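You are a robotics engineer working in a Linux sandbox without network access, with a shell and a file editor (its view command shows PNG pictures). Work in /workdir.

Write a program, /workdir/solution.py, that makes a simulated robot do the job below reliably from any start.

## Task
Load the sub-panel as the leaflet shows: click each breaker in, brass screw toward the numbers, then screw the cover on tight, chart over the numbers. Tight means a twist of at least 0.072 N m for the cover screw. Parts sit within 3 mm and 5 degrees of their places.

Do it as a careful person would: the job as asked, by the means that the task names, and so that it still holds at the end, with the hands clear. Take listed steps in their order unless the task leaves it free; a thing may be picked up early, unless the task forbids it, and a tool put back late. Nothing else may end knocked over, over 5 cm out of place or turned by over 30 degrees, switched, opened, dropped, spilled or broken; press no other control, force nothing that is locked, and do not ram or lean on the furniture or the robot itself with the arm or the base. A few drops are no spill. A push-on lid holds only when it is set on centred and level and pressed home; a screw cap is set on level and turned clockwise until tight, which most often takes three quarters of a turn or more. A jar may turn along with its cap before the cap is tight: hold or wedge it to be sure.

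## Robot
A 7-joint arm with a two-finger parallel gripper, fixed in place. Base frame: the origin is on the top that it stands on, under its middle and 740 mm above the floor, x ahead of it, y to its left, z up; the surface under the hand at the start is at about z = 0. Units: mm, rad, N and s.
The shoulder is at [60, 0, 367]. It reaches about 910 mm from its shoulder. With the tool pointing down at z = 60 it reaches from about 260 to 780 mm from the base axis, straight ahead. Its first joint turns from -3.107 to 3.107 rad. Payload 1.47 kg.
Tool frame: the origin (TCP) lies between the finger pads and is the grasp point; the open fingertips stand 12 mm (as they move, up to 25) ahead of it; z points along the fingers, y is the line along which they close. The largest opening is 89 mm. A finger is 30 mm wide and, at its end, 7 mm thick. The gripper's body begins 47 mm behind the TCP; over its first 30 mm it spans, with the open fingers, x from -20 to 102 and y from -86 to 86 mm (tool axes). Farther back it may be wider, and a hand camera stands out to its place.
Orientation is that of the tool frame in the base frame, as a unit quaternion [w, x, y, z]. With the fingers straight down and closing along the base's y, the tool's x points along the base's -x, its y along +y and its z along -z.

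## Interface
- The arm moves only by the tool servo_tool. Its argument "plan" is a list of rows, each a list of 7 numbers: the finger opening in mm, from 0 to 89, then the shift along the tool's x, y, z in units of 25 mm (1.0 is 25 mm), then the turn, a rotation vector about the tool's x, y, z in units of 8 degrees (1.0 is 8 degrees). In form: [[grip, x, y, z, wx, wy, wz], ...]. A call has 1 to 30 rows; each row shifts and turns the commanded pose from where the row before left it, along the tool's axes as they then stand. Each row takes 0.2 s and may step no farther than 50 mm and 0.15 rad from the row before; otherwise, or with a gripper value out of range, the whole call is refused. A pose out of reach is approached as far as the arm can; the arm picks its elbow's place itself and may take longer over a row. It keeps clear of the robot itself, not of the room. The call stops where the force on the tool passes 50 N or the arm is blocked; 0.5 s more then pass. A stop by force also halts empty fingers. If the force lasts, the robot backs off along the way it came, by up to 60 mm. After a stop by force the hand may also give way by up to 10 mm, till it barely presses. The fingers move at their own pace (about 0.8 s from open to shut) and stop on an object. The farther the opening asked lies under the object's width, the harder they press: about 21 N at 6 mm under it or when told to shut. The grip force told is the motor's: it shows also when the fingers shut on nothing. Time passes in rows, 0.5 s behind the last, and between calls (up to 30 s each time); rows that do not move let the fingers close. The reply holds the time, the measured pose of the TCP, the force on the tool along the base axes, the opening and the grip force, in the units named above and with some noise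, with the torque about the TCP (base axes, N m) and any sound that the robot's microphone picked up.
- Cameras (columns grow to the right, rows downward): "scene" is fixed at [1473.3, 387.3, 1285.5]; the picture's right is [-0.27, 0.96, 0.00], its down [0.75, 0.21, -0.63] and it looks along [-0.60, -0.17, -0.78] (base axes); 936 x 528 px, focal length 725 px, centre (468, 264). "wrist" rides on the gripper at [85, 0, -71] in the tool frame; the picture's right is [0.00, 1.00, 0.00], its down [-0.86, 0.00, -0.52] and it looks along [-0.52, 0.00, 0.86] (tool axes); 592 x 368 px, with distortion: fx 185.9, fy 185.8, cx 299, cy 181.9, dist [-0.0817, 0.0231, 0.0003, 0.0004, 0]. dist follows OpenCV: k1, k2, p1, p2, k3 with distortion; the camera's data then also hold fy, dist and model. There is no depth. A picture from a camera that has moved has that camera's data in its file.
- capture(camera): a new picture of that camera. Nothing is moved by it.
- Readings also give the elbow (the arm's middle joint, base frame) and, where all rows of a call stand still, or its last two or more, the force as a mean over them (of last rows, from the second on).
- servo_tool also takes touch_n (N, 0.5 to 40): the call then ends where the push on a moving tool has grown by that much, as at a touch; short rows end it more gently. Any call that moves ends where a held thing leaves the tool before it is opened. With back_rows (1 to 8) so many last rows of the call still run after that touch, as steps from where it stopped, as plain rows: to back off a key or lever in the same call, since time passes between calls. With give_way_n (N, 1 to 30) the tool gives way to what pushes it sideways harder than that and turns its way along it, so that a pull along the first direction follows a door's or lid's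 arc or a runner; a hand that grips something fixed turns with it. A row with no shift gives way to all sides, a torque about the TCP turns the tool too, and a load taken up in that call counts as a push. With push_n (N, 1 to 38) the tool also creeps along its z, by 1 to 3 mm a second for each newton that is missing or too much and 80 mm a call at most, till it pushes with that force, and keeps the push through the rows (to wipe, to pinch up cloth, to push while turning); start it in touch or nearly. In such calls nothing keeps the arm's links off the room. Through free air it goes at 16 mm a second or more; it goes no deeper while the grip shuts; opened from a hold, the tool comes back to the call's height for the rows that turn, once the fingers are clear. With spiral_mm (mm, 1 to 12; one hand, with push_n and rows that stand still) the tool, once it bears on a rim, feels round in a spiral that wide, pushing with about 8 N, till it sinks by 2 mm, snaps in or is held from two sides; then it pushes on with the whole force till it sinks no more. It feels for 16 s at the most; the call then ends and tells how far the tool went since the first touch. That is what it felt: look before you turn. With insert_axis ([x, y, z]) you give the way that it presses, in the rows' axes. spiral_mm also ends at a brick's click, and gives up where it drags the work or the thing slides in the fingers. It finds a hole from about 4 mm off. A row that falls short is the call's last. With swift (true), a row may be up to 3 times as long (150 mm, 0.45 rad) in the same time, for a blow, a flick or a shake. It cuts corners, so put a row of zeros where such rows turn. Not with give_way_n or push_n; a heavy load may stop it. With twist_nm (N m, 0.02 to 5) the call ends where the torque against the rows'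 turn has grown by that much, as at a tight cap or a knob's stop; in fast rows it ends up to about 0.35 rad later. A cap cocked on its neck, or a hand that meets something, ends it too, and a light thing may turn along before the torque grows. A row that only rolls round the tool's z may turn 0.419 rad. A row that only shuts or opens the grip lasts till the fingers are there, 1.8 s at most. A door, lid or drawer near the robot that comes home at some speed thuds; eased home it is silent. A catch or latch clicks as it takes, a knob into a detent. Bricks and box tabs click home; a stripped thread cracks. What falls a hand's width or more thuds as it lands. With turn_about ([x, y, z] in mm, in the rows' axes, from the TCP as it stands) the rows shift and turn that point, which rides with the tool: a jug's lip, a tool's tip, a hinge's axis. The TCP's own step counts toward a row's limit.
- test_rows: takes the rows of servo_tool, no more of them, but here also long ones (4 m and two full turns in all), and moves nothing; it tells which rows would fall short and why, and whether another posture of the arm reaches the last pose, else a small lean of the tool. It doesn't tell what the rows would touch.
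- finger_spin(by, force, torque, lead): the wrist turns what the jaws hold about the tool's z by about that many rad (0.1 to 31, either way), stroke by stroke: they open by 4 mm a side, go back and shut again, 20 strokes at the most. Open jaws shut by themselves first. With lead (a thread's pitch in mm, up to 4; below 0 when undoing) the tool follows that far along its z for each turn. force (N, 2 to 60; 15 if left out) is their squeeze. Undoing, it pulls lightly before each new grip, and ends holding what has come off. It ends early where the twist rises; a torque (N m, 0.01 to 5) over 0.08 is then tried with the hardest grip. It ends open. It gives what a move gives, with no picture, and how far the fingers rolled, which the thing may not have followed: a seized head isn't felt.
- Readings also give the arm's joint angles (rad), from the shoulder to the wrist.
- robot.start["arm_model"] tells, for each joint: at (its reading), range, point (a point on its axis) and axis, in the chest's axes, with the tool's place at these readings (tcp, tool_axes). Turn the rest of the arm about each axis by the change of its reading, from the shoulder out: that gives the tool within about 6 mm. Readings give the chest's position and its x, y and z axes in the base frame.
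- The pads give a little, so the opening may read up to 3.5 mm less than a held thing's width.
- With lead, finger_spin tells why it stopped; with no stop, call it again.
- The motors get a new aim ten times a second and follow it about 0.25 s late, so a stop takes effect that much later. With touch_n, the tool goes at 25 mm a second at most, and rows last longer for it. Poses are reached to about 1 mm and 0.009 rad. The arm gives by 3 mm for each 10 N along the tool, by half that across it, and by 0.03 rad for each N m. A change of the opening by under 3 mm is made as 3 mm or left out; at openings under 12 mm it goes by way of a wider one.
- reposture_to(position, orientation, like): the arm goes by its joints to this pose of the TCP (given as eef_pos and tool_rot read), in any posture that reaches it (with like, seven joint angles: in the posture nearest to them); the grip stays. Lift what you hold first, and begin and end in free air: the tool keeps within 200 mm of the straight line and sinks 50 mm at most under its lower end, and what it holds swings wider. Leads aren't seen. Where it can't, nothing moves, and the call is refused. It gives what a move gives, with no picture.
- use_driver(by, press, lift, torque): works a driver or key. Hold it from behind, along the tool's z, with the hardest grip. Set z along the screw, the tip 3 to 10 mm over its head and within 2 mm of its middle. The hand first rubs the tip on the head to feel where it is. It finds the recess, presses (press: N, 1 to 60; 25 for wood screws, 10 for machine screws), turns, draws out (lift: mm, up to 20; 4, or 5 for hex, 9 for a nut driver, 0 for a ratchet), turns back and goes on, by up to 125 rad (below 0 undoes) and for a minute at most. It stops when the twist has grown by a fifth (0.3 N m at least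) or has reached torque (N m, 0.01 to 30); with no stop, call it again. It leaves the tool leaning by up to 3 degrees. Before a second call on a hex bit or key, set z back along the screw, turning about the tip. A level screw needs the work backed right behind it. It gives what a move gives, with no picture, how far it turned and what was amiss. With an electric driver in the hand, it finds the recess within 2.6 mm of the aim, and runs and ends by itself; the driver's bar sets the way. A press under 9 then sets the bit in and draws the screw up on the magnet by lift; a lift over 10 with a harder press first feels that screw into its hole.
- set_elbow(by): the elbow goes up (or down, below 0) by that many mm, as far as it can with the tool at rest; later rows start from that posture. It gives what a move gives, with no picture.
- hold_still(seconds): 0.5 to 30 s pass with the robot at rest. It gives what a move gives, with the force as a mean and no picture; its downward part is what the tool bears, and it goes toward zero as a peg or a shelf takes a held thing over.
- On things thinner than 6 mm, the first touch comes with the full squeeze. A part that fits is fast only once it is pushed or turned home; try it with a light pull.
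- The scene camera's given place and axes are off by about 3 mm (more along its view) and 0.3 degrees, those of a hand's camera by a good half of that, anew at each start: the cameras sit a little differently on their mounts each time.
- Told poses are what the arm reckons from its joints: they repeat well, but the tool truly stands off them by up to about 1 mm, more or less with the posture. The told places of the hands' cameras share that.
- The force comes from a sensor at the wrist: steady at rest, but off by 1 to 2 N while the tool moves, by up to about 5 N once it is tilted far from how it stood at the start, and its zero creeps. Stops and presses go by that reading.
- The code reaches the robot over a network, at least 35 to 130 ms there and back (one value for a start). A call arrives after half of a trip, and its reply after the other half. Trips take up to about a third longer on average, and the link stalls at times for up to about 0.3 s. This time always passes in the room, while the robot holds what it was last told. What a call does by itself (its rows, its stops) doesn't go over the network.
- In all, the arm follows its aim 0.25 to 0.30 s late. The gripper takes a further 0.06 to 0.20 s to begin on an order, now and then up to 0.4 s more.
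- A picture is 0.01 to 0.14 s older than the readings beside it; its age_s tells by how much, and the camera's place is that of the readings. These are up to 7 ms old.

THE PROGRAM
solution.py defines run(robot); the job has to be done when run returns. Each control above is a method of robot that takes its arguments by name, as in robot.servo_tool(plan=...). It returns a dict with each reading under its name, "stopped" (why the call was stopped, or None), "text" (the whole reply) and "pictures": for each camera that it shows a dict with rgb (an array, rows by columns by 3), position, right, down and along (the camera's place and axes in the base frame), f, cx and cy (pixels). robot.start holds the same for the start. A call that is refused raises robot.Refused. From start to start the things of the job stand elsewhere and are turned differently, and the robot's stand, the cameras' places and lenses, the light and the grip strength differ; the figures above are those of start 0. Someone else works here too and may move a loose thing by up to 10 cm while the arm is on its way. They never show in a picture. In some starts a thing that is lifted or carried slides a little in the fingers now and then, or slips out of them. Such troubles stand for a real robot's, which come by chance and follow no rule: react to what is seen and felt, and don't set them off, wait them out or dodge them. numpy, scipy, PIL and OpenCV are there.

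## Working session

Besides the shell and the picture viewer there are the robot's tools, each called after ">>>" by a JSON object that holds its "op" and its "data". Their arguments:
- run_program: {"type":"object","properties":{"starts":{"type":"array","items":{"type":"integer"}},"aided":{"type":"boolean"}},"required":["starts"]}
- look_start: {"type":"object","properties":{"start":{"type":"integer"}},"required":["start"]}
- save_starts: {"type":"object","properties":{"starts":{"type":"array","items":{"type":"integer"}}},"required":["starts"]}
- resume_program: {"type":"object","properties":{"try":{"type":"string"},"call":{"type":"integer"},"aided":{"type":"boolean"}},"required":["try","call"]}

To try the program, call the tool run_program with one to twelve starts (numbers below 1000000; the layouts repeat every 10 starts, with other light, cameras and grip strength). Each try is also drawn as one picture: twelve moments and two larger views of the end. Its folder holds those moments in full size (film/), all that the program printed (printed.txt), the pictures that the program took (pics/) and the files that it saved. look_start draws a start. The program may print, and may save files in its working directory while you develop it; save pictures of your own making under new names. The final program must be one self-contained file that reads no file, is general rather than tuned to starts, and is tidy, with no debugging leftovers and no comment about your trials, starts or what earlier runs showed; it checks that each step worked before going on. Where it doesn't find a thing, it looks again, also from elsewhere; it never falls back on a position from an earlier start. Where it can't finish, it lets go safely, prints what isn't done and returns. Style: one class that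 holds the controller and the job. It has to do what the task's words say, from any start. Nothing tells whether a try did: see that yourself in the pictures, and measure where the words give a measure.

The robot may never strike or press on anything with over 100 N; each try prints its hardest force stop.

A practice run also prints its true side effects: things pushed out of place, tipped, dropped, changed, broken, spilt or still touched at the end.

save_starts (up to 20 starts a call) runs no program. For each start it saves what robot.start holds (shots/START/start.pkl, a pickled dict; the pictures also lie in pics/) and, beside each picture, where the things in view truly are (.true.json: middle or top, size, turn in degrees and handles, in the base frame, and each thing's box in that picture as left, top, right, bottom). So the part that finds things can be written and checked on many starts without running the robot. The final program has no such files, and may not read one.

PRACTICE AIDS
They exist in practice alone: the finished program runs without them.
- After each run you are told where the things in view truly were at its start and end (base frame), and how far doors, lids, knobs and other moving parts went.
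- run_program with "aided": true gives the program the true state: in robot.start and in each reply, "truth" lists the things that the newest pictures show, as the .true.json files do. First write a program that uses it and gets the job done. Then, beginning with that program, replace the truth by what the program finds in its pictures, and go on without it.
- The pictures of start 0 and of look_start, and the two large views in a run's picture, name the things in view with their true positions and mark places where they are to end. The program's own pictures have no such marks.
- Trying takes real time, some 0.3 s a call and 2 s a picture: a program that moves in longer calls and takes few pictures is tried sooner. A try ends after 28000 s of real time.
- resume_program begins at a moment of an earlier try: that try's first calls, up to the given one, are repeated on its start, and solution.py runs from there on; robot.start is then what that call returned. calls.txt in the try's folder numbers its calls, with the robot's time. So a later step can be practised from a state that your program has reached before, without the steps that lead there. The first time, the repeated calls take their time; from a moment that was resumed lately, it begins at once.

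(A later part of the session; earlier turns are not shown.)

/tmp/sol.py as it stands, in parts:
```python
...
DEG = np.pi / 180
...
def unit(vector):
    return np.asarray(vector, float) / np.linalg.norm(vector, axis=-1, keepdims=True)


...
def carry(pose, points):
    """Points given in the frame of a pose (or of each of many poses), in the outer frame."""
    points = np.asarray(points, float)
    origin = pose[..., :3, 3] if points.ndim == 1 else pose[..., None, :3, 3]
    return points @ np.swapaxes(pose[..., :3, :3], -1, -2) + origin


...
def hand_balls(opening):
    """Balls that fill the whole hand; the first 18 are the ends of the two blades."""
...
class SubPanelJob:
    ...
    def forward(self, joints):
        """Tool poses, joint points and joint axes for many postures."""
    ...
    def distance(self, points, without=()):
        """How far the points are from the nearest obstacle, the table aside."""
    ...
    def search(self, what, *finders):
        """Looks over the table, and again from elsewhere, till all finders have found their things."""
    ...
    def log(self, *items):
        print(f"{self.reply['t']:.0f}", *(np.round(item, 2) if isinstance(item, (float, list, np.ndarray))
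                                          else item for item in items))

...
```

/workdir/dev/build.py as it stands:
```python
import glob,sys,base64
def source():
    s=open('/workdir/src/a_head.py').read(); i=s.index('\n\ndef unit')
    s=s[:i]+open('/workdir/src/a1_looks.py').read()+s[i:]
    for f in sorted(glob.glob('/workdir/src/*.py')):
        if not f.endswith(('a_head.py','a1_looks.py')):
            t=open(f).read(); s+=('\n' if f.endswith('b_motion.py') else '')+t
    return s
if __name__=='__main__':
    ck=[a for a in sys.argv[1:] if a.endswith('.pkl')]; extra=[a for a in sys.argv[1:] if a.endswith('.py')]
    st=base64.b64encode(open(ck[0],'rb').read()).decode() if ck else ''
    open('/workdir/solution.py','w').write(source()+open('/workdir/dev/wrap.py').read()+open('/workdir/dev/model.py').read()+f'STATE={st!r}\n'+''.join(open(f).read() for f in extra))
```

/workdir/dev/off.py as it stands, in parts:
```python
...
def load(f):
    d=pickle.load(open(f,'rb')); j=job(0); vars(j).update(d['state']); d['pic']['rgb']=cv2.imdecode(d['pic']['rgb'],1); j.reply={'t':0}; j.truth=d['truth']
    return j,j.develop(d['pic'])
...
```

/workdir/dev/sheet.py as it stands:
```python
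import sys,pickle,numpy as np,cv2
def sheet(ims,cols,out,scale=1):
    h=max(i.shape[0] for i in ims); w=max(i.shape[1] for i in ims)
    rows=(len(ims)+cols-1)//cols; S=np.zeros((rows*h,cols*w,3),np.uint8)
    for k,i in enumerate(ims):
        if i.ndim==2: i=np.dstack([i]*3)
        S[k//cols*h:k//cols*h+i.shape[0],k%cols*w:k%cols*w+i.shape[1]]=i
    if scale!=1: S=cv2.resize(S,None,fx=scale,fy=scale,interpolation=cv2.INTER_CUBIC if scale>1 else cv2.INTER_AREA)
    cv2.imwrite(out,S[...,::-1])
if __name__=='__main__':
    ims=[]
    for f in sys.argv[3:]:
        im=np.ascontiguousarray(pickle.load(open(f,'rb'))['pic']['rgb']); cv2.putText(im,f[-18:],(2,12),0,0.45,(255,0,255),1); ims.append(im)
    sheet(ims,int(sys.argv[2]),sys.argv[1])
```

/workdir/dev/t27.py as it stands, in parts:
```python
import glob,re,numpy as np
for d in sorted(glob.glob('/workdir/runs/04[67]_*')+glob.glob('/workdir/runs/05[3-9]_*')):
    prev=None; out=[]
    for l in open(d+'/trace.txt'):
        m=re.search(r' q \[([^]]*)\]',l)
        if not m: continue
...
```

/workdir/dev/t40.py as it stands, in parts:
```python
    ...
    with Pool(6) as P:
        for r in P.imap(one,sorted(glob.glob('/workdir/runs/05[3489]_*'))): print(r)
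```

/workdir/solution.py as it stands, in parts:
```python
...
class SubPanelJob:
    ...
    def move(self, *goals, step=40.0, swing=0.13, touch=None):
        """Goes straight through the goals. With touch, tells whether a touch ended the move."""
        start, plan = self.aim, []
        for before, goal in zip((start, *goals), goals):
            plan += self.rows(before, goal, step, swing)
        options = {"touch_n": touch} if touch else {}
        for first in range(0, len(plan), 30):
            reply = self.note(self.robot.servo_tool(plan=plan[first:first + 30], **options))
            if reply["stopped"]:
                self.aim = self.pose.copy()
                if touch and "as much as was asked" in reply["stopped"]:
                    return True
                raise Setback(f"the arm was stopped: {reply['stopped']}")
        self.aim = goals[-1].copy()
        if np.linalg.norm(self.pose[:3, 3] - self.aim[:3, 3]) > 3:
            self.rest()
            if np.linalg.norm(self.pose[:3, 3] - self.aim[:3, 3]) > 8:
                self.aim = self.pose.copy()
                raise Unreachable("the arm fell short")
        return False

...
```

>>> {"op": "run_program", "data": {"starts": [159,169,179,189,199,209], "aided": true}}

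```text
start 159: the program ran to its end; ended at 2333 s after 1359 calls; force stops 0; side effects: none; picture: runs/061_start159/film.png
truly, at the start (base frame, mm): grey sub-panel middle [534.0, 88.0, 33.0], turned 45.0 degrees; sub-panel cover middle [795.0, 377.0, 26.0], turned 123.0 degrees; twenty amp breaker middle [278.0, -340.0, 12.0], turned -122.0 degrees; ground fault breaker middle [128.0, -190.0, 12.0], turned -123.0 degrees; ground fault breaker middle [518.0, -191.0, 12.0], turned 81.0 degrees; fifteen amp breaker middle [305.0, -200.0, 12.0], turned -133.0 degrees; twenty amp breaker middle [298.0, -41.0, 12.0], turned -81.0 degrees; fifteen amp breaker middle [339.0, 128.0, 12.0], turned -48.0 degrees; ground fault breaker middle [195.0, 42.0, 12.0], turned -98.0 degrees; fifteen amp breaker middle [452.0, 252.0, 12.0], turned 133.0 degrees; twenty amp breaker middle [431.0, -264.0, 12.0], turned 112.0 degrees; fifteen amp breaker middle [398.0, -104.0, 12.0], turned 147.0 degrees; cover screw middle [391.0, -201.0, 4.0], turned 32.0 degrees; cross screwdriver middle [659.0, -26.0, 15.0], turned 53.0 degrees
truly, at the end (base frame, mm): grey sub-panel middle [534.0, 89.0, 33.0], turned 45.0 degrees; sub-panel cover middle [533.0, 89.0, 79.0], turned 45.0 degrees; twenty amp breaker middle [453.0, 7.0, 53.0], turned 45.0 degrees; ground fault breaker middle [489.0, 44.0, 53.0], turned 45.0 degrees; ground fault breaker middle [471.0, 26.0, 53.0], turned 45.0 degrees; fifteen amp breaker middle [507.0, 62.0, 53.0], turned 45.0 degrees; twenty amp breaker middle [597.0, 152.0, 53.0], turned 45.0 degrees; fifteen amp breaker middle [543.0, 98.0, 53.0], turned 45.0 degrees; ground fault breaker middle [561.0, 115.0, 53.0], turned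 45.0 degrees; fifteen amp breaker middle [579.0, 133.0, 53.0], turned 45.0 degrees; twenty amp breaker middle [525.0, 80.0, 53.0], turned 45.0 degrees; fifteen amp breaker middle [615.0, 169.0, 53.0], turned 45.0 degrees
The sub-panel is loaded and its cover is screwed on tight.
filled 10 calls 1358

start 169: the program ran to its end; ended at 2023 s after 1174 calls; force stops 0; side effects: none; picture: runs/061_start169/film.png
truly, at the start (base frame, mm): grey sub-panel middle [534.0, 88.0, 33.0], turned 45.0 degrees; sub-panel cover middle [795.0, 377.0, 26.0], turned 123.0 degrees; twenty amp breaker middle [278.0, -340.0, 12.0], turned -122.0 degrees; ground fault breaker middle [128.0, -190.0, 12.0], turned -123.0 degrees; ground fault breaker middle [518.0, -191.0, 12.0], turned 81.0 degrees; fifteen amp breaker middle [305.0, -200.0, 12.0], turned -133.0 degrees; twenty amp breaker middle [298.0, -41.0, 12.0], turned -81.0 degrees; fifteen amp breaker middle [339.0, 128.0, 12.0], turned -48.0 degrees; ground fault breaker middle [195.0, 42.0, 12.0], turned -98.0 degrees; fifteen amp breaker middle [452.0, 252.0, 12.0], turned 133.0 degrees; twenty amp breaker middle [431.0, -264.0, 12.0], turned 112.0 degrees; fifteen amp breaker middle [398.0, -104.0, 12.0], turned 147.0 degrees; cover screw middle [391.0, -201.0, 4.0], turned 32.0 degrees; cover screw middle [220.0, -209.0, 4.0], turned -87.0 degrees; cross screwdriver middle [659.0, -26.0, 15.0], turned 53.0 degrees
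truly, at the end (base frame, mm): grey sub-panel middle [534.0, 89.0, 33.0], turned 45.0 degrees; sub-panel cover middle [534.0, 88.0, 79.0], turned 45.0 degrees; twenty amp breaker middle [453.0, 8.0, 53.0], turned 45.0 degrees; ground fault breaker middle [489.0, 44.0, 53.0], turned 45.0 degrees; ground fault breaker middle [471.0, 26.0, 53.0], turned 45.0 degrees; fifteen amp breaker middle [507.0, 62.0, 53.0], turned 45.0 degrees; twenty amp breaker middle [597.0, 151.0, 53.0], turned 45.0 degrees; fifteen amp breaker middle [543.0, 98.0, 53.0], turned 45.0 degrees; ground fault breaker middle [561.0, 116.0, 53.0], turned 45.0 degrees; fifteen amp breaker middle [579.0, 133.0, 53.0], turned 45.0 degrees; twenty amp breaker middle [525.0, 80.0, 53.0], turned 45.0 degrees; fifteen amp breaker middle [615.0, 169.0, 53.0], turned 45.0 degrees
The sub-panel is loaded and its cover is screwed on tight.
filled 10 calls 1173

start 179: the program ran to its end; ended at 2067 s after 1157 calls; force stops 0; side effects: none; picture: runs/061_start179/film.png
truly, at the start (base frame, mm): grey sub-panel middle [534.0, 88.0, 33.0], turned 45.0 degrees; sub-panel cover middle [795.0, 377.0, 26.0], turned 123.0 degrees; twenty amp breaker middle [277.0, -340.0, 12.0], turned -122.0 degrees; ground fault breaker middle [128.0, -190.0, 12.0], turned -123.0 degrees; ground fault breaker middle [517.0, -191.0, 12.0], turned 81.0 degrees; fifteen amp breaker middle [305.0, -200.0, 12.0], turned -133.0 degrees; twenty amp breaker middle [298.0, -41.0, 12.0], turned -81.0 degrees; fifteen amp breaker middle [339.0, 128.0, 12.0], turned -48.0 degrees; ground fault breaker middle [195.0, 42.0, 12.0], turned -98.0 degrees; fifteen amp breaker middle [452.0, 252.0, 12.0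], turned 133.0 degrees; twenty amp breaker middle [431.0, -264.0, 12.0], turned 112.0 degrees; fifteen amp breaker middle [398.0, -104.0, 12.0], turned 147.0 degrees; cover screw middle [391.0, -201.0, 4.0], turned 32.0 degrees; cover screw middle [220.0, -209.0, 4.0], turned -87.0 degrees; cross screwdriver middle [659.0, -26.0, 15.0], turned 53.0 degrees
truly, at the end (base frame, mm): grey sub-panel middle [534.0, 88.0, 33.0], turned 45.0 degrees; sub-panel cover middle [534.0, 88.0, 79.0], turned 45.0 degrees; twenty amp breaker middle [453.0, 8.0, 53.0], turned 45.0 degrees; ground fault breaker middle [489.0, 44.0, 53.0], turned 45.0 degrees; ground fault breaker middle [471.0, 26.0, 53.0], turned 45.0 degrees; fifteen amp breaker middle [507.0, 62.0, 53.0], turned 45.0 degrees; twenty amp breaker middle [597.0, 151.0, 53.0], turned 45.0 degrees; fifteen amp breaker middle [579.0, 133.0, 53.0], turned 45.0 degrees; ground fault breaker middle [561.0, 115.0, 53.0], turned 45.0 degrees; fifteen amp breaker middle [543.0, 97.0, 53.0], turned 45.0 degrees; twenty amp breaker middle [525.0, 80.0, 53.0], turned 45.0 degrees; fifteen amp breaker middle [615.0, 169.0, 53.0], turned 45.0 degrees
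The sub-panel is loaded and its cover is screwed on tight.
filled 10 calls 1157

start 189: the program ran to its end; ended at 1932 s after 1092 calls; force stops 0; side effects: none; picture: runs/061_start189/film.png
truly, at the start (base frame, mm): grey sub-panel middle [534.0, 88.0, 33.0], turned 45.0 degrees; sub-panel cover middle [795.0, 377.0, 26.0], turned 123.0 degrees; twenty amp breaker middle [278.0, -340.0, 12.0], turned -122.0 degrees; ground fault breaker middle [128.0, -190.0, 12.0], turned -123.0 degrees; ground fault breaker middle [518.0, -191.0, 12.0], turned 81.0 degrees; fifteen amp breaker middle [305.0, -200.0, 12.0], turned -133.0 degrees; twenty amp breaker middle [298.0, -41.0, 12.0], turned -81.0 degrees; fifteen amp breaker middle [339.0, 128.0, 12.0], turned -48.0 degrees; ground fault breaker middle [195.0, 42.0, 12.0], turned -98.0 degrees; fifteen amp breaker middle [452.0, 252.0, 12.0], turned 133.0 degrees; twenty amp breaker middle [431.0, -264.0, 12.0], turned 112.0 degrees; fifteen amp breaker middle [398.0, -104.0, 12.0], turned 147.0 degrees; cover screw middle [391.0, -201.0, 4.0], turned 32.0 degrees; cover screw middle [220.0, -209.0, 4.0], turned -87.0 degrees; leaflet middle [311.0, 388.0, 133.0], turned 42.0 degrees
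truly, at the end (base frame, mm): grey sub-panel middle [534.0, 88.0, 33.0], turned 45.0 degrees; sub-panel cover middle [533.0, 89.0, 79.0], turned 45.0 degrees; twenty amp breaker middle [453.0, 8.0, 53.0], turned 45.0 degrees; ground fault breaker middle [489.0, 43.0, 53.0], turned 45.0 degrees; ground fault breaker middle [471.0, 25.0, 53.0], turned 45.0 degrees; fifteen amp breaker middle [507.0, 61.0, 53.0], turned 45.0 degrees; twenty amp breaker middle [597.0, 151.0, 53.0], turned 45.0 degrees; fifteen amp breaker middle [543.0, 97.0, 53.0], turned 45.0 degrees; ground fault breaker middle [561.0, 115.0, 53.0], turned 45.0 degrees; fifteen amp breaker middle [579.0, 133.0, 53.0], turned 45.0 degrees; twenty amp breaker middle [525.0, 79.0, 53.0], turned 45.0 degrees; fifteen amp breaker middle [615.0, 169.0, 53.0], turned 45.0 degrees
The sub-panel is loaded and its cover is screwed on tight.
filled 10 calls 1091

start 199: the program ran to its end; ended at 2266 s after 1331 calls; force stops 1, the hardest at 50 N; side effects: none; picture: runs/061_start199/film.png
truly, at the start (base frame, mm): grey sub-panel middle [534.0, 88.0, 33.0], turned 45.0 degrees; sub-panel cover middle [795.0, 377.0, 26.0], turned 123.0 degrees; twenty amp breaker middle [278.0, -340.0, 12.0], turned -122.0 degrees; ground fault breaker middle [128.0, -190.0, 12.0], turned -123.0 degrees; ground fault breaker middle [518.0, -191.0, 12.0], turned 81.0 degrees; fifteen amp breaker middle [305.0, -200.0, 12.0], turned -133.0 degrees; twenty amp breaker middle [298.0, -41.0, 12.0], turned -81.0 degrees; fifteen amp breaker middle [339.0, 128.0, 12.0], turned -48.0 degrees; ground fault breaker middle [195.0, 42.0, 12.0], turned -98.0 degrees; fifteen amp breaker middle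 [452.0, 252.0, 12.0], turned 133.0 degrees; twenty amp breaker middle [431.0, -264.0, 12.0], turned 112.0 degrees; fifteen amp breaker middle [398.0, -104.0, 12.0], turned 147.0 degrees; cover screw middle [391.0, -201.0, 4.0], turned 32.0 degrees; cross screwdriver middle [659.0, -26.0, 15.0], turned 53.0 degrees
truly, at the end (base frame, mm): grey sub-panel middle [534.0, 89.0, 33.0], turned 45.0 degrees; sub-panel cover middle [534.0, 89.0, 79.0], turned 45.0 degrees; twenty amp breaker middle [453.0, 8.0, 53.0], turned 45.0 degrees; ground fault breaker middle [489.0, 44.0, 53.0], turned 45.0 degrees; ground fault breaker middle [471.0, 26.0, 53.0], turned 45.0 degrees; fifteen amp breaker middle [507.0, 62.0, 53.0], turned 45.0 degrees; twenty amp breaker middle [597.0, 152.0, 53.0], turned 45.0 degrees; fifteen amp breaker middle [579.0, 134.0, 53.0], turned 45.0 degrees; ground fault breaker middle [561.0, 116.0, 53.0], turned 45.0 degrees; fifteen amp breaker middle [543.0, 98.0, 53.0], turned 45.0 degrees; twenty amp breaker middle [525.0, 80.0, 53.0], turned 45.0 degrees; fifteen amp breaker middle [615.0, 170.0, 53.0], turned 45.0 degrees
The sub-panel is loaded and its cover is screwed on tight.
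filled 10 calls 1329

start 209: the program ran to its end; ended at 2269 s after 1287 calls; force stops 0; side effects: none; picture: runs/061_start209/film.png
truly, at the start (base frame, mm): grey sub-panel middle [534.0, 88.0, 33.0], turned 45.0 degrees; sub-panel cover middle [795.0, 377.0, 26.0], turned 123.0 degrees; twenty amp breaker middle [278.0, -340.0, 12.0], turned -122.0 degrees; ground fault breaker middle [518.0, -191.0, 12.0], turned 81.0 degrees; fifteen amp breaker middle [305.0, -200.0, 12.0], turned -133.0 degrees; twenty amp breaker middle [298.0, -41.0, 12.0], turned -81.0 degrees; fifteen amp breaker middle [339.0, 128.0, 12.0], turned -48.0 degrees; ground fault breaker middle [195.0, 42.0, 12.0], turned -98.0 degrees; fifteen amp breaker middle [452.0, 252.0, 12.0], turned 133.0 degrees; twenty amp breaker middle [431.0, -264.0, 12.0], turned 112.0 degrees; fifteen amp breaker middle [398.0, -104.0, 12.0], turned 147.0 degrees; cover screw middle [391.0, -201.0, 4.0], turned 32.0 degrees; cross screwdriver middle [659.0, -26.0, 15.0], turned 53.0 degrees
truly, at the end (base frame, mm): grey sub-panel middle [534.0, 89.0, 33.0], turned 45.0 degrees; sub-panel cover middle [534.0, 89.0, 79.0], turned 45.0 degrees; twenty amp breaker middle [454.0, 8.0, 53.0], turned 45.0 degrees; ground fault breaker middle [489.0, 44.0, 53.0], turned 45.0 degrees; ground fault breaker middle [471.0, 26.0, 53.0], turned 45.0 degrees; fifteen amp breaker middle [507.0, 62.0, 53.0], turned 45.0 degrees; twenty amp breaker middle [597.0, 151.0, 53.0], turned 45.0 degrees; fifteen amp breaker middle [543.0, 98.0, 53.0], turned 45.0 degrees; ground fault breaker middle [561.0, 116.0, 53.0], turned 45.0 degrees; fifteen amp breaker middle [579.0, 134.0, 53.0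], turned 45.0 degrees; twenty amp breaker middle [525.0, 80.0, 53.0], turned 45.0 degrees; fifteen amp breaker middle [615.0, 169.0, 53.0], turned 45.0 degrees
The sub-panel is loaded and its cover is screwed on tight.
filled 10 calls 1286
```

```bash
cd /workdir/runs; cp /workdir/dev/final_v2.py /workdir/solution.py; grep -B8 -A6 "passed its limit" 061_start199/trace.txt | cut -c1-250 | sed 's/servo_tool//'; grep SETBACK 061*/log.txt | cut -c1-170; grep -c thud 061*/trace.txt
```

```text
602 reposture_to {} t=920.1 eef_pos=[364.6, 32.3, 143.0] ft_force=[0.9, 0.5, -0.5] torque=[-0.08, 0.08, -0.06] opening=56.4 q [ 0.64  0.24  0.03  2.59  2.1  -0.55 -0.  ] like [ 0.67  0.24  0.    2.58  2.12 -0.55 -0.03] to [364.  32. 143.]
603 reposture_to {} t=921.0 eef_pos=[344.4, 26.2, 143.1] ft_force=[0.6, 0.2, 0.0] torque=[-0.01, 0.08, -0.05] opening=56.4 q [ 0.62  0.26  0.07  2.58  2.2  -0.61 -0.11] like [ 0.69  0.26  0.    2.58  2.22 -0.6  -0.12] to [344.  27. 143.]
604  {'plan': (3, [5.1, 54.7, -11.5], 56.0)} t=922.2 eef_pos=[288.5, 19.0, 148.9] ft_force=[0.9, -0.1, 0.0] torque=[0.02, 0.12, -0.07] opening=56.4 q [ 0.59  0.29  0.16  2.57  2.4  -0.75 -0.31]
605  {'plan': (2, [-40.0, 0.0, 69.3], 56.0)} t=923.2 eef_pos=[289.6, 19.2, 68.5] ft_force=[0.5, -0.3, -0.1] torque=[0.05, 0.06, -0.04] opening=56.4 q [ 0.75  0.58  0.04  2.54  2.22 -0.56 -0.02]
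606  {'plan': (4, [0.0, -0.0, 45.0], 56.0), 'touch_n': 5} t=925.6 eef_pos=[292.5, -3.3, 31.1] ft_force=[-0.3, -1.5, 1.9] torque=[0.13, -0.1, -0.1] opening=56.4 q [ 0.88  0.7  -0.1   2.57  2.05 -0.4   0.18]
607  {'plan': (1, [0.0, 0.0, 0.0], 56.0)} t=926.5 eef_pos=[292.6, -3.2, 30.9] ft_force=[-0.6, -1.5, 2.4] torque=[0.15, -0.13, -0.09] opening=56.4 q [ 0.88  0.7  -0.1   2.57  2.05 -0.4   0.18]
608  {'plan': (1, [-1.0, 0.1, 1.3], 56.0)} t=927.2 eef_pos=[292.9, -3.3, 30.7] ft_force=[-1.4, -1.9, 4.1] torque=[0.22, -0.25, -0.1] opening=56.4 q [ 0.9   0.7  -0.12  2.58  2.04 -0.38  0.2 ]
609  {'plan': (1, [-1.0, 0.4, 1.0], 56.0)} t=928.0 eef_pos=[292.4, -3.1, 30.6] ft_force=[-0.4, -3.4, 7.4] torque=[0.39, -0.43, -0.21] opening=56.8 q [ 0.89  0.71 -0.11  2.57  2.05 -0.39  0.19]
610  {'plan': (1, [0.0, 0.0, 0.0], 0.0)} t=930.1 eef_pos=[290.0, 2.7, 32.3] ft_force=[-5.7, 1.2, 5.1] torque=[0.16, -0.25, 0.27] opening=42.0 stopped=stopped in row 1: the force on the tool passed its limit at 50 N (the readings are from af
611  {'plan': (13, [95.0, -0.0, -164.5], 0.0)} t=934.2 eef_pos=[287.5, 1.5, 221.2] ft_force=[0.7, 0.0, -1.2] torque=[0.04, 0.1, -0.05] opening=42.0 q [ 0.52  0.01  0.13  2.58  2.54 -0.88 -0.64]
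612 hold_still {'seconds': 0.5} t=935.3 eef_pos=[287.4, 1.5, 221.5] ft_force=[0.7, 0.0, -1.3] torque=[0.04, 0.09, -0.05] opening=42.0 q [ 0.52  0.01  0.13  2.58  2.54 -0.88 -0.64]
613  {'plan': (6, [56.3, -81.7, 106.0], 0.0)} t=937.2 eef_pos=[386.5, -82.3, 155.8] ft_force=[0.7, 0.0, -1.4] torque=[0.03, 0.07, -0.04] opening=42.0 q [ 0.24  0.06 -0.14  2.61  2.22 -0.28 -0.43]
614 hold_still {'seconds': 0.5} t=938.2 eef_pos=[386.4, -82.1, 156.2] ft_force=[0.7, 0.2, -1.4] torque=[0.01, 0.08, -0.04] opening=42.0 q [ 0.24  0.06 -0.14  2.61  2.22 -0.28 -0.42]
615 hold_still {'seconds': 0.5} t=939.3 eef_pos=[386.4, -82.1, 156.2] ft_force=[0.8, 0.2, -1.4] torque=[0.01, 0.09, -0.05] opening=42.0 q [ 0.24  0.06 -0.14  2.61  2.22 -0.28 -0.42]
616 reposture_to {} t=940.7 eef_pos=[322.7, -23.8, 89.0] ft_force=[0.5, 0.0, -1.3] torque=[0.05, 0.06, -0.03] opening=42.0 q [ 0.58  0.39 -0.05  2.64  2.08 -0.43 -0.05] like [ 0.59  0.38 -0.06  2.64  2.09 -0.43 -0.06] to [322. -23.  89.]
061_start159/log.txt:149 t265 SETBACK the arm was stopped: stopped in row 10: the held thing left the tool; the commanded pose is now the measured one
061_start159/log.txt:511 t824 SETBACK the arm was stopped: stopped in row 1: the held thing left the tool; the commanded pose is now the measured one
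061_start159/log.txt:599 t964 SETBACK the arm was stopped: the held thing left the tool; the commanded pose is now the measured one
061_start159/log.txt:601 t966 SETBACK the arm was stopped: stopped in row 1: the held thing left the tool; the commanded pose is now the measured one
061_start179/log.txt:259 t430 SETBACK a breaker is not where it was
061_start179/log.txt:290 t480 SETBACK the arm was stopped: the held thing left the tool; the commanded pose is now the measured one
061_start179/log.txt:439 t711 SETBACK the arm was stopped: stopped in row 2: the held thing left the tool; the commanded pose is now the measured one
061_start179/log.txt:552 t882 SETBACK the arm was stopped: stopped in row 2: the held thing left the tool; the commanded pose is now the measured one
061_start189/log.txt:192 t329 SETBACK a breaker is not where it was
061_start199/log.txt:147 t253 SETBACK the arm was stopped: stopped in row 5: the held thing left the tool; the commanded pose is now the measured one
061_start199/log.txt:440 t684 SETBACK something lies in the way
061_start199/log.txt:614 t938 SETBACK the arm fell short
061_start199/log.txt:655 t1001 SETBACK the fingers met something
061_start199/log.txt:686 t1048 SETBACK the fingers met something
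061_start209/log.txt:95 t163 SETBACK something lies in the way
061_start209/log.txt:486 t786 SETBACK the breaker has slipped out
061_start209/log.txt:488 t787 SETBACK the arm was stopped: stopped in row 1: the held thing left the tool; the commanded pose is now the measured one
061_start209/log.txt:639 t1038 SETBACK the arm was stopped: stopped in row 1: the held thing left the tool; the commanded pose is now the measured one
061_start159/trace.txt:0
061_start169/trace.txt:0
061_start179/trace.txt:0
061_start189/trace.txt:0
061_start199/trace.txt:0
061_start209/trace.txt:0
```

```bash
cd /workdir/runs; awk '$1>=425 && $1<=720' 061_start199/log.txt | cut -c1-190; cat ../src/f_breakers.py; sed -n '/def grip/,$p' ../src/a2_image.py | head -120
```

```text
425 t663 inspect blue lying 0.82 0.17 [-0.32 -1.67  0.  ]
425 t663 inspect yellow on end 0.94 1.93 [0.37 1.47 0.  ]
425 t663 set upright 55.0 25 [474.44 261.61]
432 t674 carry True 20.0 41 0.0 0.02 82.32
438 t681 held 0.3 [-0.    5.15 -3.42]
440 t684 down 15.05
440 t684 SETBACK something lies in the way
441 t685 carry True 0.0 43 0.0 0.02 83.45
441 t685 no hop 0 None 43 [ 0.  0. -0.  0. -0. -0.  0.]
442 t686 no hop 4 None 43 [-0.01 -0.    0.01 -0.   -0.   -0.01 -0.01]
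449 t694 down 17.6
476 t726 again 0.93 [1.38 0.31 0.  ]
476 t726 again 0.81 [ 0.18 -0.06 -0.04]
476 t726 breakers 4 of 4
479 t741 inspect yellow on end 0.88 1.89 [-0.45 -1.58  0.  ]
479 t741 inspect blue lying 0.74 0.77 [-0.53 -1.85  0.  ]
479 t741 set on end 55.0 25 [425.68 291.24]
486 t751 carry True 20.0 7 0.0 0.69 75.92
489 t754 held 0.8 [-0.04 -0.38 -0.06]
492 t758 down 0.6
498 t764 inspect yellow on end 0.86 1.71 [ 0.7  -0.33  0.  ]
498 t764 set upright 55.0 25 [502.38 323.19]
505 t776 carry True 30.0 38 0.0 0.02 81.75
511 t783 held 1.0 [-0.14  0.22  0.17]
514 t788 down 0.13
520 t796 inspect yellow upright 0.99 1.04 [0.78 0.01 0.  ]
526 t805 carry True 20.0 21 0.0 0.61 179.0
530 t812 held 0.67 [-1.29  0.02  1.12]
537 t822 touch [ 0.88 -0.08 -7.35]
538 t824 push [1.36 0.64 0.25] [-10.6  -4.1  25.5] snap
541 t828 CHECKPOINT 541 stage 8
544 t834 inspect blue lying 0.79 0.67 [-0.07 -1.74  0.  ]
547 t837 set upright 60.0 42 [421.93 246.54]
554 t848 carry False 80.0 36 80.0 0.02 177.72
559 t856 held 0.84 [-1.06 -1.01 -0.48]
562 t860 down 1.45
570 t870 inspect blue upright 0.97 2.0 [ 0.15 -0.34  0.  ]
576 t879 carry True 20.0 65 0.0 0.4 184.14
582 t889 held 0.72 [-0.16  0.47  0.5 ]
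590 t900 touch [-0.76  0.67 -5.8 ]
591 t902 push [ 1.72  0.7  -1.3 ] [-10.7  -3.6  24.6] snap
594 t906 CHECKPOINT 594 stage 9
598 t913 inspect red lying 0.93 0.45 [-1.6  -1.95  0.  ]
598 t913 inspect blue lying 0.93 0.14 [-1.34 -2.02  0.  ]
598 t913 set upright 60.0 42 [ 338.94 -183.41]
612 t935 carry False 190.0 41 40.0 0.01 222.3
612 t935 no hop 0 24 41 [-0.13 -0.01  0.12  0.    0.01  0.   -0.02]
614 t938 SETBACK the arm fell short
615 t939 carry True 0.0 14 0.0 0.28 156.16
620 t946 down -1.4
645 t976 again 0.95 [1.16 0.39 0.  ]
645 t976 again 0.81 [ 0.4  -0.25 -0.31]
645 t976 breakers 2 of 2
648 t987 inspect red lying 0.96 0.6 [-1.22 -1.47  0.  ]
648 t987 set upright 60.0 42 [ 338.78 -179.91]
655 t1001 met [ 0.54 -1.14 -5.56]
655 t1001 SETBACK the fingers met something
680 t1028 again 0.94 [1.12 0.37 0.  ]
680 t1028 again 0.79 [ 0.17  0.   -0.22]
680 t1028 breakers 2 of 2
683 t1040 inspect red lying 0.99 0.05 [-1.47 -1.65  0.  ]
683 t1040 set upright 60.0 42 [ 338.58 -200.16]
686 t1048 met [ 0.2   0.68 -5.18]
686 t1048 SETBACK the fingers met something
709 t1073 again 0.93 [1.08 0.35 0.  ]
709 t1073 again 0.8 [0.05 0.22 0.09]
709 t1073 breakers 2 of 2
712 t1084 inspect red lying 0.95 0.87 [-1.28 -2.    0.  ]
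712 t1084 inspect blue lying 0.92 0.24 [-1.19 -1.95  0.  ]
712 t1084 set upright 55.0 75 [ 338.72 -180.31]
719 t1098 carry True 20.0 34 0.0 0.02 59.03

    # ---------------------------------------------------------------------------------- breakers

    def choose_breaker(self):
        """A fallen breaker or the easiest one for the next slot, or else one that hems it in."""
        def effort(breaker, without=()):
            costs = self.pick_costs(breaker, GRIPS, without)[1]
            steep = np.array([grip.pose[2, 2] > -0.49 for grip in GRIPS])
            return min(costs[:2].min() - 3, (costs + 4 * steep).min())

        fitting = [breaker for breaker in self.breakers if breaker.colour == ORDER[self.filled]]
        if not fitting:
            raise Setback(f"no {ORDER[self.filled]} breaker is in sight")
        askew = [breaker for breaker in self.breakers if breaker.rest == "askew"]
        for wanted in (min(some, key=effort) for some in (askew, fitting) if some):
            near = sorted(self.breakers, key=lambda other: np.linalg.norm(
                carry(other.pose, 32 * Z) - carry(wanted.pose, 32 * Z)))
            for count in range(1, 5):
                if np.isfinite(effort(wanted, near[:count])):
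                    free = [breaker for breaker in near[:count][::-1] if np.isfinite(effort(breaker))]
                    if free:
                        return free[0]
        raise Setback("no way to take the breaker")

    def inspect(self, breaker):
        """Looks closely at a breaker and its neighbours; gives the view."""
        middle = carry(breaker.pose, 32 * Z)
        view = self.look(middle, 190, without=[breaker])
        for other in self.breakers:
            place, before = carry(other.pose, 32 * Z), other.pose
            near = np.linalg.norm(place - middle) < 130
            plain = self.shown([view], None, carry(before, BREAKER_CORNERS[:16]), [other]) > 0.9
            if other.rest != "askew" and (other is breaker or near and plain):
                agreement = self.fit_breaker([view], other)
                self.log("inspect", other.colour, other.rest, agreement, other.sure,
                         carry(other.pose, 32 * Z) - place)
                if agreement < (0.55 if other is breaker else 0.25):
                    self.doubted.append(place)
                    raise Setback("a breaker is not where it was")
                if other is not breaker:
                    other.pose = before
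        return view

    @staticmethod
    def places(breaker, stance, bare):
        """Poses in which a breaker would rest in that stance on bare table, the nearest first."""
        here = carry(breaker.pose, 32 * Z) * [1, 1, 0]
        spots = here + np.array(list(product(range(-360, 361, 20), range(-360, 361, 20), [0])))
        spots = spots[np.abs(np.linalg.norm(spots - BASE, axis=1) - 450) < 190]
        spots = spots[np.argsort(np.linalg.norm(spots - here, axis=1))]
        poses = np.array([shift(spot) for spot in spots[bare(spots)]]).reshape(-1, 1, 4, 4)
        poses = (poses @ [turn(Z * k * 30 * DEG) for k in range(12)]).reshape(-1, 4, 4)
        x, y, _ = carry(stance, BREAKER_CORNERS).T
        foot = list(product(np.arange(x.min() - 5, x.max() + 8, 5), np.arange(y.min() - 5, y.max() + 8, 5), [0]))
        return poses[bare(carry(poses, foot)).all(axis=1)][:1500] @ stance if len(poses) else poses

    def best_place(self, breaker, grip, joints, places, sequels):
        """The best place to set a breaker down at for one of the next grips: its cost, it and a posture."""
        load = box_balls(BREAKER, 12.5, inverse(grip.pose)) + [0, 0, 0, 8]
        room = self.hand_room(places @ grip.pose, grip.opening, [breaker], load)
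        costs = np.linalg.norm(places[:, :3, 3] - breaker.pose[:3, 3], axis=1) / 400 + 10 / np.maximum(room, 1e-3)
        costs += np.maximum(160 - self.inland(carry(places, 32 * Z)), 0) ** 2 / 2500
        some = np.argsort(costs + self.random.random(len(places)))[:70]
        postures, strain = self.grip_costs(places[some] @ grip.pose, grip.opening, [breaker], load, 5, joints)
        best = np.argsort(costs[some] + strain)[:10]
        places = places[some[best]]
        later = [self.grip_costs(places @ sequel.pose, sequel.opening, [breaker], None, 6)[1] for sequel in sequels]
        costs = (costs[some] + strain)[best] + np.min(later, axis=0)
        return costs.min(), places[costs.argmin()], postures[best[costs.argmin()]]

    def plan_setting(self, breaker, view):
        """How to take a breaker and where to set it down: upright, or else where it is freer."""
        joints, costs = self.pick_costs(breaker, GRIPS)
        bare = self.bare_table(view, breaker)
        stances = sorted(((rest, RESTS[rest] @ turn(Z * half)) for rest in ("lying", "on end") for half in (0, np.pi)),
                         key=lambda pair: -pair[1][2, :3] @ breaker.pose[2, :3])
        for rest, stance in [("upright", np.eye(4))] + stances:
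            sequels = [grip for grip in GRIPS if max(grip.pose[2, 2], (stance @ grip.pose)[2, 2]) < -0.55]
            sequels = sequels[:2 if rest == "upright" else 4]
            places, plans = self.places(breaker, stance, bare), []
            for k in np.argsort(costs)[:np.isfinite(costs).sum() if len(places) else 0]:
                if len(plans) < 3 and (stance @ GRIPS[k].pose)[2, 2] < -0.49:
                    cost, *where = self.best_place(breaker, GRIPS[k], joints[k], places, sequels)
                    plans += [(costs[k] + cost, k, where)] if np.isfinite(cost) else []
            if plans:
                _, k, where = min(plans, key=lambda plan: plan[0])
                return GRIPS[k], joints[k], rest, *where
        return None

    def refit_held(self, view):
        """Sees how the breaker sits in the fingers now."""
        breaker = self.held
        if not self.holding():
            raise Setback("the breaker has slipped out")
        breaker.pose = view.tool @ breaker.in_hand
        parts = [("black", BREAKER[0]), (breaker.colour, BREAKER[1])]
        agreement = self.fit([view], breaker, parts, (0.6, 0.3, 2.5, 0.01, 0.015, 0.005),
                             view.tool @ shift(15 * Z), reach=8)
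        self.log("held", agreement, (inverse(view.tool @ breaker.in_hand) @ breaker.pose)[:3, 3])
        if agreement > 0.45:
            self.keep(inverse(view.tool) @ breaker.pose)

    def set_anew(self, breaker, view):
        """Takes a breaker and sets it down so that it is a step nearer to being seated."""
        plan = self.plan_setting(breaker, view) or self.plan_setting(
            breaker, self.look(carry(breaker.pose, 32 * Z), 380))
        if not plan:
            raise Setback("no place to set the breaker down")
        grip, joints, rest, place, posture = plan
        self.log("set", rest, np.arccos(-grip.pose[2, 2]) / DEG, grip.width, place[:2, 3])
        self.take(breaker, grip, joints)
        above = shift(25 * Z) @ place @ inverse(breaker.in_hand)
        self.travel(above, self.solve(above[None], posture[None])[0][0])
        self.refit_held(self.snap())
        self.set_down(place, early=5.5)
        breaker.pose, breaker.rest = place, rest

    def fill(self, count):
        """Notes how many slots hold their breakers."""
        self.filled = count
        self.panel.boxes = PANEL + [tuple(np.add(box, np.repeat([x, 0, FLOOR], 2)))
                                    for x in SLOTS[:count] for box in BREAKER]

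    def press_home(self):
        """Pushes on the head of each breaker that may have come loose, clear of its toggle."""
        for _ in range(30):
            self.unsure = self.unsure[:self.filled]
            if not self.unsure:
                return
            head = [self.unsure[-1], -16, FLOOR + BREAKER[1][5] + fingertip(0)]
            poses = np.array([self.panel.pose @ downward(head, heading) for heading in (np.pi / 2, -np.pi / 2)])
            tool = poses[self.travel_best(shift(45 * Z) @ poses, np.zeros(2))]
            self.set_grip(0)
            self.move(shift(9 * Z) @ tool, step=10, touch=2)
            self.settle(shift(6 * Z) @ tool)
            if not self.move(shift(-3 * Z) @ tool, step=0.7, touch=2):
                raise Setback("a breaker has left its slot")
            self.log("press", head[0], (self.pose - tool)[:3, 3])
            self.unsure.remove(head[0])
            for force in (12, 28, 1):
                self.press(force, self.plumb(), rows=5)
            self.log("pressed", (self.pose - tool)[:3, 3])
            self.move(shift(45 * Z) @ self.pose)
        raise Setback("the breakers do not stay fast")

    def clicks_in(self):
        """Pushes the held breaker home; tells whether it clicked or withstands a light pull."""
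        for force in (28, 36, 28):
            if "snap" in str(self.press(force, rows=8).get("heard")):
                return True
            self.press(2)
            if self.move(shift(5 * Z) @ self.aim, step=1, touch=5):
                return True
            self.move(shift(-10 * Z) @ self.aim, step=1.5, touch=4)
        return False

    def seat(self, breaker):
        """Clicks the held breaker into the next slot."""
        def over(height, aside=0.0):
            return self.panel.pose @ shift(SLOTS[self.filled] + aside, 0, FLOOR + height) @ inverse(breaker.in_hand)

        self.travel(over(90, 3))
        view = self.snap()
        self.refit_held(view)
        if self.fit_panel([view], (3, 3, 0, 0, 0, 0.02), reach=5) < 0.35:
            raise Setback("the panel is not where it was")
        self.move(over(75, 3))
        if self.move(over(24, 3), step=10, touch=5):
            raise Setback("the breaker met something over its slot")
        self.settle(over(20, 0.6))
        self.move(shift(-23 * Z) @ self.aim, step=1.5, touch=4)
        self.log("touch", (inverse(over(0)) @ self.pose)[:3, 3])
        if self.pose[2, 3] - over(0)[2, 3] > 11:
            self.press(10, spiral_mm=3)
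            self.log("spiral", (inverse(over(0)) @ self.pose)[:3, 3], self.reply.get("heard"))
        if not self.clicks_in():
            raise Setback("the breaker did not click in")
        self.log("push", (inverse(over(0)) @ self.pose)[:3, 3], self.reply["ft_force"], self.reply.get("heard"))
        self.press(2)
        self.breakers = [other for other in self.breakers if other is not breaker]
        self.fill(self.filled + 1)
        self.release(70)

    def load_slot(self, number):
        """Stands a breaker of the right colour up, takes it from above and seats it."""
        for _ in range(12):
            self.press_home()
            if self.filled >= number:
                return
            breaker = self.choose_breaker()
            view = self.inspect(breaker)
            joints, costs = self.pick_costs(breaker, GRIPS[:2])
            slot = self.panel.pose @ shift(SLOTS[self.filled], 0, FLOOR)
            costs += [self.postures(slot @ grip.pose, near)[1][0] for grip, near in zip(GRIPS, joints)]
            if breaker.colour == ORDER[self.filled] and breaker.rest == "upright" and np.isfinite(costs.min()):
                if breaker.sure < 0.4:
                    raise Setback("the brass screw does not show")
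                self.take(breaker, GRIPS[costs.argmin()], joints[costs.argmin()])
                self.seat(breaker)
                continue
            try:
                self.set_anew(breaker, view)
            except Unreachable:
                if self.held:
                    raise
        raise Setback("the breaker would not stand where it can be taken")
def grip_pose(point, toward, closing):
    """A tool pose at a point, with the fingers toward one way and closing along another."""
    pose = shift(point)
    pose[:3, :3] = np.transpose([np.cross(closing, toward), closing, toward])
    return pose


def breaker_grips():
    """Ways to hold a breaker, in its frame; the first two are those that seat it.

    By the head's ends, the fingers keep off the table, the shoulders and a seated neighbour.
    """
    grips = []
    for angle, side, way in product(np.array([0, 20, 30, 40, 50, 60, 75, 90, 105, 120]) * DEG, (1, -1), (1, -1)):
        toward = -np.array([side * np.sin(angle), 0, np.cos(angle)])
        past = 25 * max(-np.cos(angle) / max(np.sin(angle), 0.1), 0)
        tips = np.array([side * (15 * abs(np.cos(angle)) - 11), 0, 48 + 15 * np.sin(angle) + past])
        grips.append(SimpleNamespace(pose=grip_pose(tips - 23.8 * toward, toward, way * Y),
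                                     opening=56, width=42, cost=angle / 3))
    for angle, side, way in product(np.array([35, 55, 90, 110, 130, 145]) * DEG, (1, -1), (1, -1)):
        toward = -np.array([side * np.sin(angle), 0, np.cos(angle)])
        tips = np.array([side * (15 * abs(np.cos(angle)) - 8), 0, 23 - 6 * np.cos(angle)])
        grips.append(SimpleNamespace(pose=grip_pose(tips - 17.2 * toward, toward, way * Y),
                                     opening=86, width=75, cost=0.8))
    for angle, way in product(np.array([-145, -120, -90, -55, -35, 0, 35, 55, 90, 120, 145, 180]) * DEG, (1, -1)):
        toward = -np.array([0, np.sin(angle), np.cos(angle)])
        point = [0, 15 * np.sin(angle), 42 if abs(angle) < 1.6 else 10]
        grips.append(SimpleNamespace(pose=grip_pose(point, toward, way * X), opening=42, width=25, cost=0.5))
    for angle, end, side, way in product(np.array([0, 30]) * DEG, *[(1, -1)] * 3):
        toward = -np.array([side * np.cos(angle), end * np.sin(angle), 0])
        tips = np.array([side * (15 * np.sin(angle) - 8.5), end * (23.5 + 15 * np.cos(angle)), 23.25])
        grips.append(SimpleNamespace(pose=grip_pose(tips - 23.5 * toward, toward, way * Z),
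                                     opening=60, width=46.5, cost=1.5 + angle))
    return grips


def strip_grips():
    """Ways to lift the cover, in its frame: by the two edges of a strip beside the window."""
    grips = []
    for side, x, lean, way in product((1, -1), (0, -25, 25), np.arange(-30, 31, 10) * DEG, (1, -1)):
        toward = np.array([np.sin(lean), 0, -np.cos(lean)])
        tips = np.array([x, 65 * side, 15 * abs(np.sin(lean)) - 11.5])
        grips.append(SimpleNamespace(pose=grip_pose(tips - 12.2 * toward, toward, way * Y), opening=89,
                                     width=86, cost=abs(x) / 50 + 2 * abs(lean)))
    return grips


def knob_grips():
    """Ways to hold a knob of the cover, which serve to slide it but not to lift it."""
    grips = []
    for end, heading, lean in product((1, -1), np.arange(18) * 20 * DEG, np.arange(6) * 12 * DEG):
        tips = flat([end * KNOB, 0, 4], heading) @ downward(np.sin(lean) * np.array([12, 0, 15]), 0, lean)
        grips.append(SimpleNamespace(pose=tips @ shift(-25.2 * Z), opening=42, width=22, cost=2 * lean))
    return grips


def screw_grips():
    """Ways to pinch a lying screw, in its frame; the first leaves the shank free to go in a hole."""
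    rows = [(np.array([-10, 0, 0.0]), -Z, Y, 9, 0)]
    for (middle, closing, width), lean, way in product(((0, Y, 9), (7, X, 18.5)), np.arange(-3, 4) * 18 * DEG, (1, -1)):
        along = np.cross(closing, Z)
        toward, edge = along * np.sin(lean) - Z * np.cos(lean), along * np.cos(lean) + Z * np.sin(lean)
        corner = middle * X - along * 4 * np.sign(lean) * np.cos(2 * lean)
        rows.append((corner + 15 * np.sign(lean) * edge, toward, way * closing, width, width / 9 + abs(lean)))
    return [SimpleNamespace(pose=inverse(SCREW_REST) @ grip_pose(tips + 2.5 * Z - 25.2 * toward, toward, closing),
                            opening=width + 13, width=width, cost=cost)
            for tips, toward, closing, width, cost in rows]


def driver_grips():
    """Ways to take the lying driver from behind, in its frame."""
    grips = []
    for lean, x in product(np.array([60, 52, 44]) * DEG, (29, 22)):
        toward = X * np.sin(lean) - Z * np.cos(lean)
        pose = grip_pose(np.array([x, 0, 1.5 + 15 * np.sin(lean)]) - 24.7 * toward, toward, -Y)
        grips.append(SimpleNamespace(pose=inverse(DRIVER_REST) @ pose, opening=48, width=HANDLE,
                                     cost=8 * (60 * DEG - lean) + (29 - x) / 14))
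    return grips


def shift_grips():
    """Ways to pinch the driver's handle or shaft from above, leaning away from what stands by."""
    grips = []
    for (x, width), roll, pitch, way in product(((8, HANDLE), (82, 6.4)), np.arange(-3, 4) * 7 * DEG,
                                                np.arange(-2, 3) * 15 * DEG, (1, -1)):
        frame = shift(carry(DRIVER_REST, x * X)) @ turn(X * roll) @ turn(Y * pitch)
        depth = (frame[2, 3] - 1.5 - (width / 2 + 12) * abs(frame[2, 1]) - 15 * abs(frame[2, 0])) / frame[2, 2]
        pose = frame @ grip_pose((25 - min(depth, 10)) * Z, -Z, way * Y)
        grips.append(SimpleNamespace(pose=inverse(DRIVER_REST) @ pose, opening=width + 12, width=width,
                                     cost=x / 60 + 3 * abs(roll) + 2 * abs(pitch)))
    return grips


GRIPS, STRIP_GRIPS, KNOB_GRIPS = breaker_grips(), strip_grips(), knob_grips()
SCREW_GRIPS, DRIVER_GRIPS, SHIFT_GRIPS = screw_grips(), driver_grips(), shift_grips()

# Offsets at which a hole or a recess is felt for, the nearest first.
PROBES = sorted((np.array([i + j / 2, j * 0.866, 0]) for i, j in product(range(-3, 4), repeat=2)),
                key=np.linalg.norm)[:37]
```

```bash
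cd /workdir/dev; cat > t42.py <<'EOF'
from off import *
import re
def parse(l):
    g=lambda k: np.array(eval(re.search(k+r'=(\[[^]]*\])',l).group(1)))
    return g('eef_pos'),g('ft_force'),g('torque'),float(re.search(r'opening=([\d.]+)',l).group(1)),np.array(re.search(r' q \[([^]]*)\]',l).group(1).split(),float)
def report(d,n,tag):
    T={int(l.split()[0]):l for l in open(d+'/trace.txt') if l[0].isdigit()}
    f=[f for f in sorted(glob.glob(d+'/v*.pkl')) if int(f[-8:-4])<=n][-1]
    j,v=load(f)
    p,F,M,o,q=parse(T[n]); _,F0,M0,_,_=parse(T[n-1 if tag=='met' else n-4])
    tool=j.forward(q[None])[0][0]; tool[:3,3]=p
    F=F-F0; M=(M-M0)*1000
    balls=hand_balls(o); c=carry(tool,balls[:,:3])
    tgt=min(j.breakers,key=lambda b:np.linalg.norm(carry(b.pose,32*Z)-p)) if j.breakers else None
    gap=j.distance(c,[tgt])-balls[:,3]; k=gap.argmin()
    names=[nm for nm in('panel','leaflet','cover','driver') if abs(j.distance(c[k],[tgt,getattr(j,nm)])-j.distance(c[k],[tgt]))>1e-6]
    r0=np.cross(F,M)/(F@F+1e-9); R=tool[:3,:3]
    print(d[-12:],n,tag,'open',o,'lean %.0f'%(np.arccos(-tool[2,2])/DEG),'|F| %.1f'%np.linalg.norm(F),'line',np.round(r0@R),np.round(unit(F@R),1),'| gap %.1f'%gap[k],'ball',k,np.round(balls[k]),names,'table %.1f'%(c[:,2]-balls[:,3]).min())
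for d in sorted(glob.glob('/workdir/runs/04[67]_*')+glob.glob('/workdir/runs/05[3489]_*')+glob.glob('/workdir/runs/061_*')):
    L=[l.split() for l in open(d+'/log.txt')]
    for a,b in zip(L,L[1:]):
        if len(a)>2 and a[2]=='met' and b[2]=='SETBACK':
            try: report(d,int(a[0]),'met')
            except Exception as e: print(d,a[0],repr(e))
report('/workdir/runs/061_start199',609,'x')
EOF
./py t42.py
```

```text
/046_start86 355 met open 56.4 lean 29 |F| 1.4 line [-49. -18. -98.] [-0.9  0.2  0.4] | gap 3.6 ball 43 [ -42.    0. -106.   19.] ['leaflet'] table 13.8
/046_start89 547 met open 55.9 lean 47 |F| 1.2 line [-8. 26. 15.] [-0.7  0.2 -0.7] | gap 5.0 ball 2 [12. 31. 18.  4.] ['leaflet'] table 8.1
/046_start89 594 met open 86.1 lean 49 |F| 1.8 line [15.  1. -9.] [-0.4  0.6 -0.7] | gap 9.2 ball 40 [ 92.   0. -82.  19.] ['leaflet'] table 1.1
/046_start89 638 met open 86.1 lean 59 |F| 1.4 line [ -3.  11. -13.] [ 0.2 -0.7 -0.7] | gap 11.6 ball 9 [-12. -47.  10.   4.] ['leaflet'] table 1.7
/046_start89 682 met open 55.9 lean 51 |F| 0.2 line [  5. -31. -93.] [ 0.2 -0.9  0.3] | gap 4.6 ball 9 [-12. -31.  18.   4.] ['leaflet'] table 10.3
/046_start89 795 met open 56.4 lean 30 |F| 0.5 line [-19. -43. -28.] [ 0.6  0.2 -0.7] | gap 4.5 ball 31 [ -6. -53. -39.   9.] ['panel'] table 5.4
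/047_start98 41 met open 56.1 lean 40 |F| 1.3 line [-42.  34. -30.] [ 0.4 -0.2 -0.9] | gap 20.7 ball 2 [12. 32. 18.  4.] [] table 25.7
/047_start98 450 met open 56.5 lean 40 |F| 0.3 line [ -74.   29. -107.] [ 0.7 -0.4 -0.6] | gap 6.1 ball 25 [  0.  64. -62.  12.] ['panel'] table 6.9
053_start115 303 met open 56.4 lean 40 |F| 0.1 line [ 64.  -0. -77.] [-0.5  0.7 -0.4] | gap 4.3 ball 15 [ -9. -34.  -2.   6.] [] table 11.6
054_start126 195 met open 56.5 lean 30 |F| 0.5 line [-63.  28.  32.] [-0.4  0.2 -0.9] | gap 107.7 ball 47 [   0.    0. -247.   50.] [] table 12.0
054_start126 307 met open 56.5 lean 30 |F| 1.5 line [-60.  17. -76.] [-0.6  0.6  0.6] | gap 3.5 ball 43 [ -42.    0. -106.   19.] ['leaflet'] table 14.1
058_start130 146 met open 56.3 lean 40 |F| 0.7 line [ -11.   77. -134.] [-0.1  0.9  0.5] | gap 11.9 ball 17 [  9. -34.  -2.   6.] [] table 10.1
058_start136 287 met open 55.7 lean 30 |F| 1.0 line [-39.  24. -45.] [ 0.2 -0.8 -0.6] | gap 5.9 ball 13 [  0. -32.   9.   4.] [] table 13.2
058_start136 316 met open 55.7 lean 30 |F| 1.3 line [-0. 16. 23.] [-0.3  0.8 -0.5] | gap 4.6 ball 2 [12. 31. 19.  4.] [] table 13.0
058_start136 345 met open 55.7 lean 30 |F| 2.4 line [ 10. -46.   3.] [ 0.3  0.  -1. ] | gap 4.1 ball 9 [-12. -31.  19.   4.] [] table 13.1
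058_start136 373 met open 55.7 lean 40 |F| 1.4 line [  2.  36. -22.] [ 0.8 -0.3 -0.5] | gap 4.6 ball 0 [-12.  31.  19.   4.] [] table 12.5
059_start140 133 met open 56.4 lean 30 |F| 0.5 line [-18.  21. -32.] [ 0.6 -0.4 -0.6] | gap 5.4 ball 36 [  0.  30. -67.  21.] [] table 7.8
059_start143 255 met open 56.4 lean 30 |F| 0.3 line [  36.  -29. -137.] [ 0.8 -0.6  0.3] | gap 18.0 ball 32 [  6. -53. -39.   9.] ['panel'] table 24.4
059_start144 361 met open 86.7 lean 35 |F| 0.2 line [-34.  -0. -49.] [-0.5  0.8  0.3] | gap 8.1 ball 40 [ 92.   0. -82.  19.] [] table 11.6
061_start199 655 met open 55.9 lean 30 |F| 0.7 line [ 30. -65. -13.] [ 0.   0.2 -1. ] | gap 0.6 ball 31 [ -6. -53. -39.   9.] ['panel'] table 9.1
061_start199 686 met open 55.9 lean 30 |F| 0.2 line [ -77.   66. -110.] [ 0.3 -0.7 -0.6] | gap 1.1 ball 24 [  6.  53. -39.   9.] ['panel'] table 8.4
061_start199 609 x open 56.8 lean 30 |F| 8.2 line [-12. -68. -32.] [ 0.8  0.2 -0.6] | gap 5.3 ball 31 [ -6. -53. -39.   9.] ['panel'] table 5.2
```

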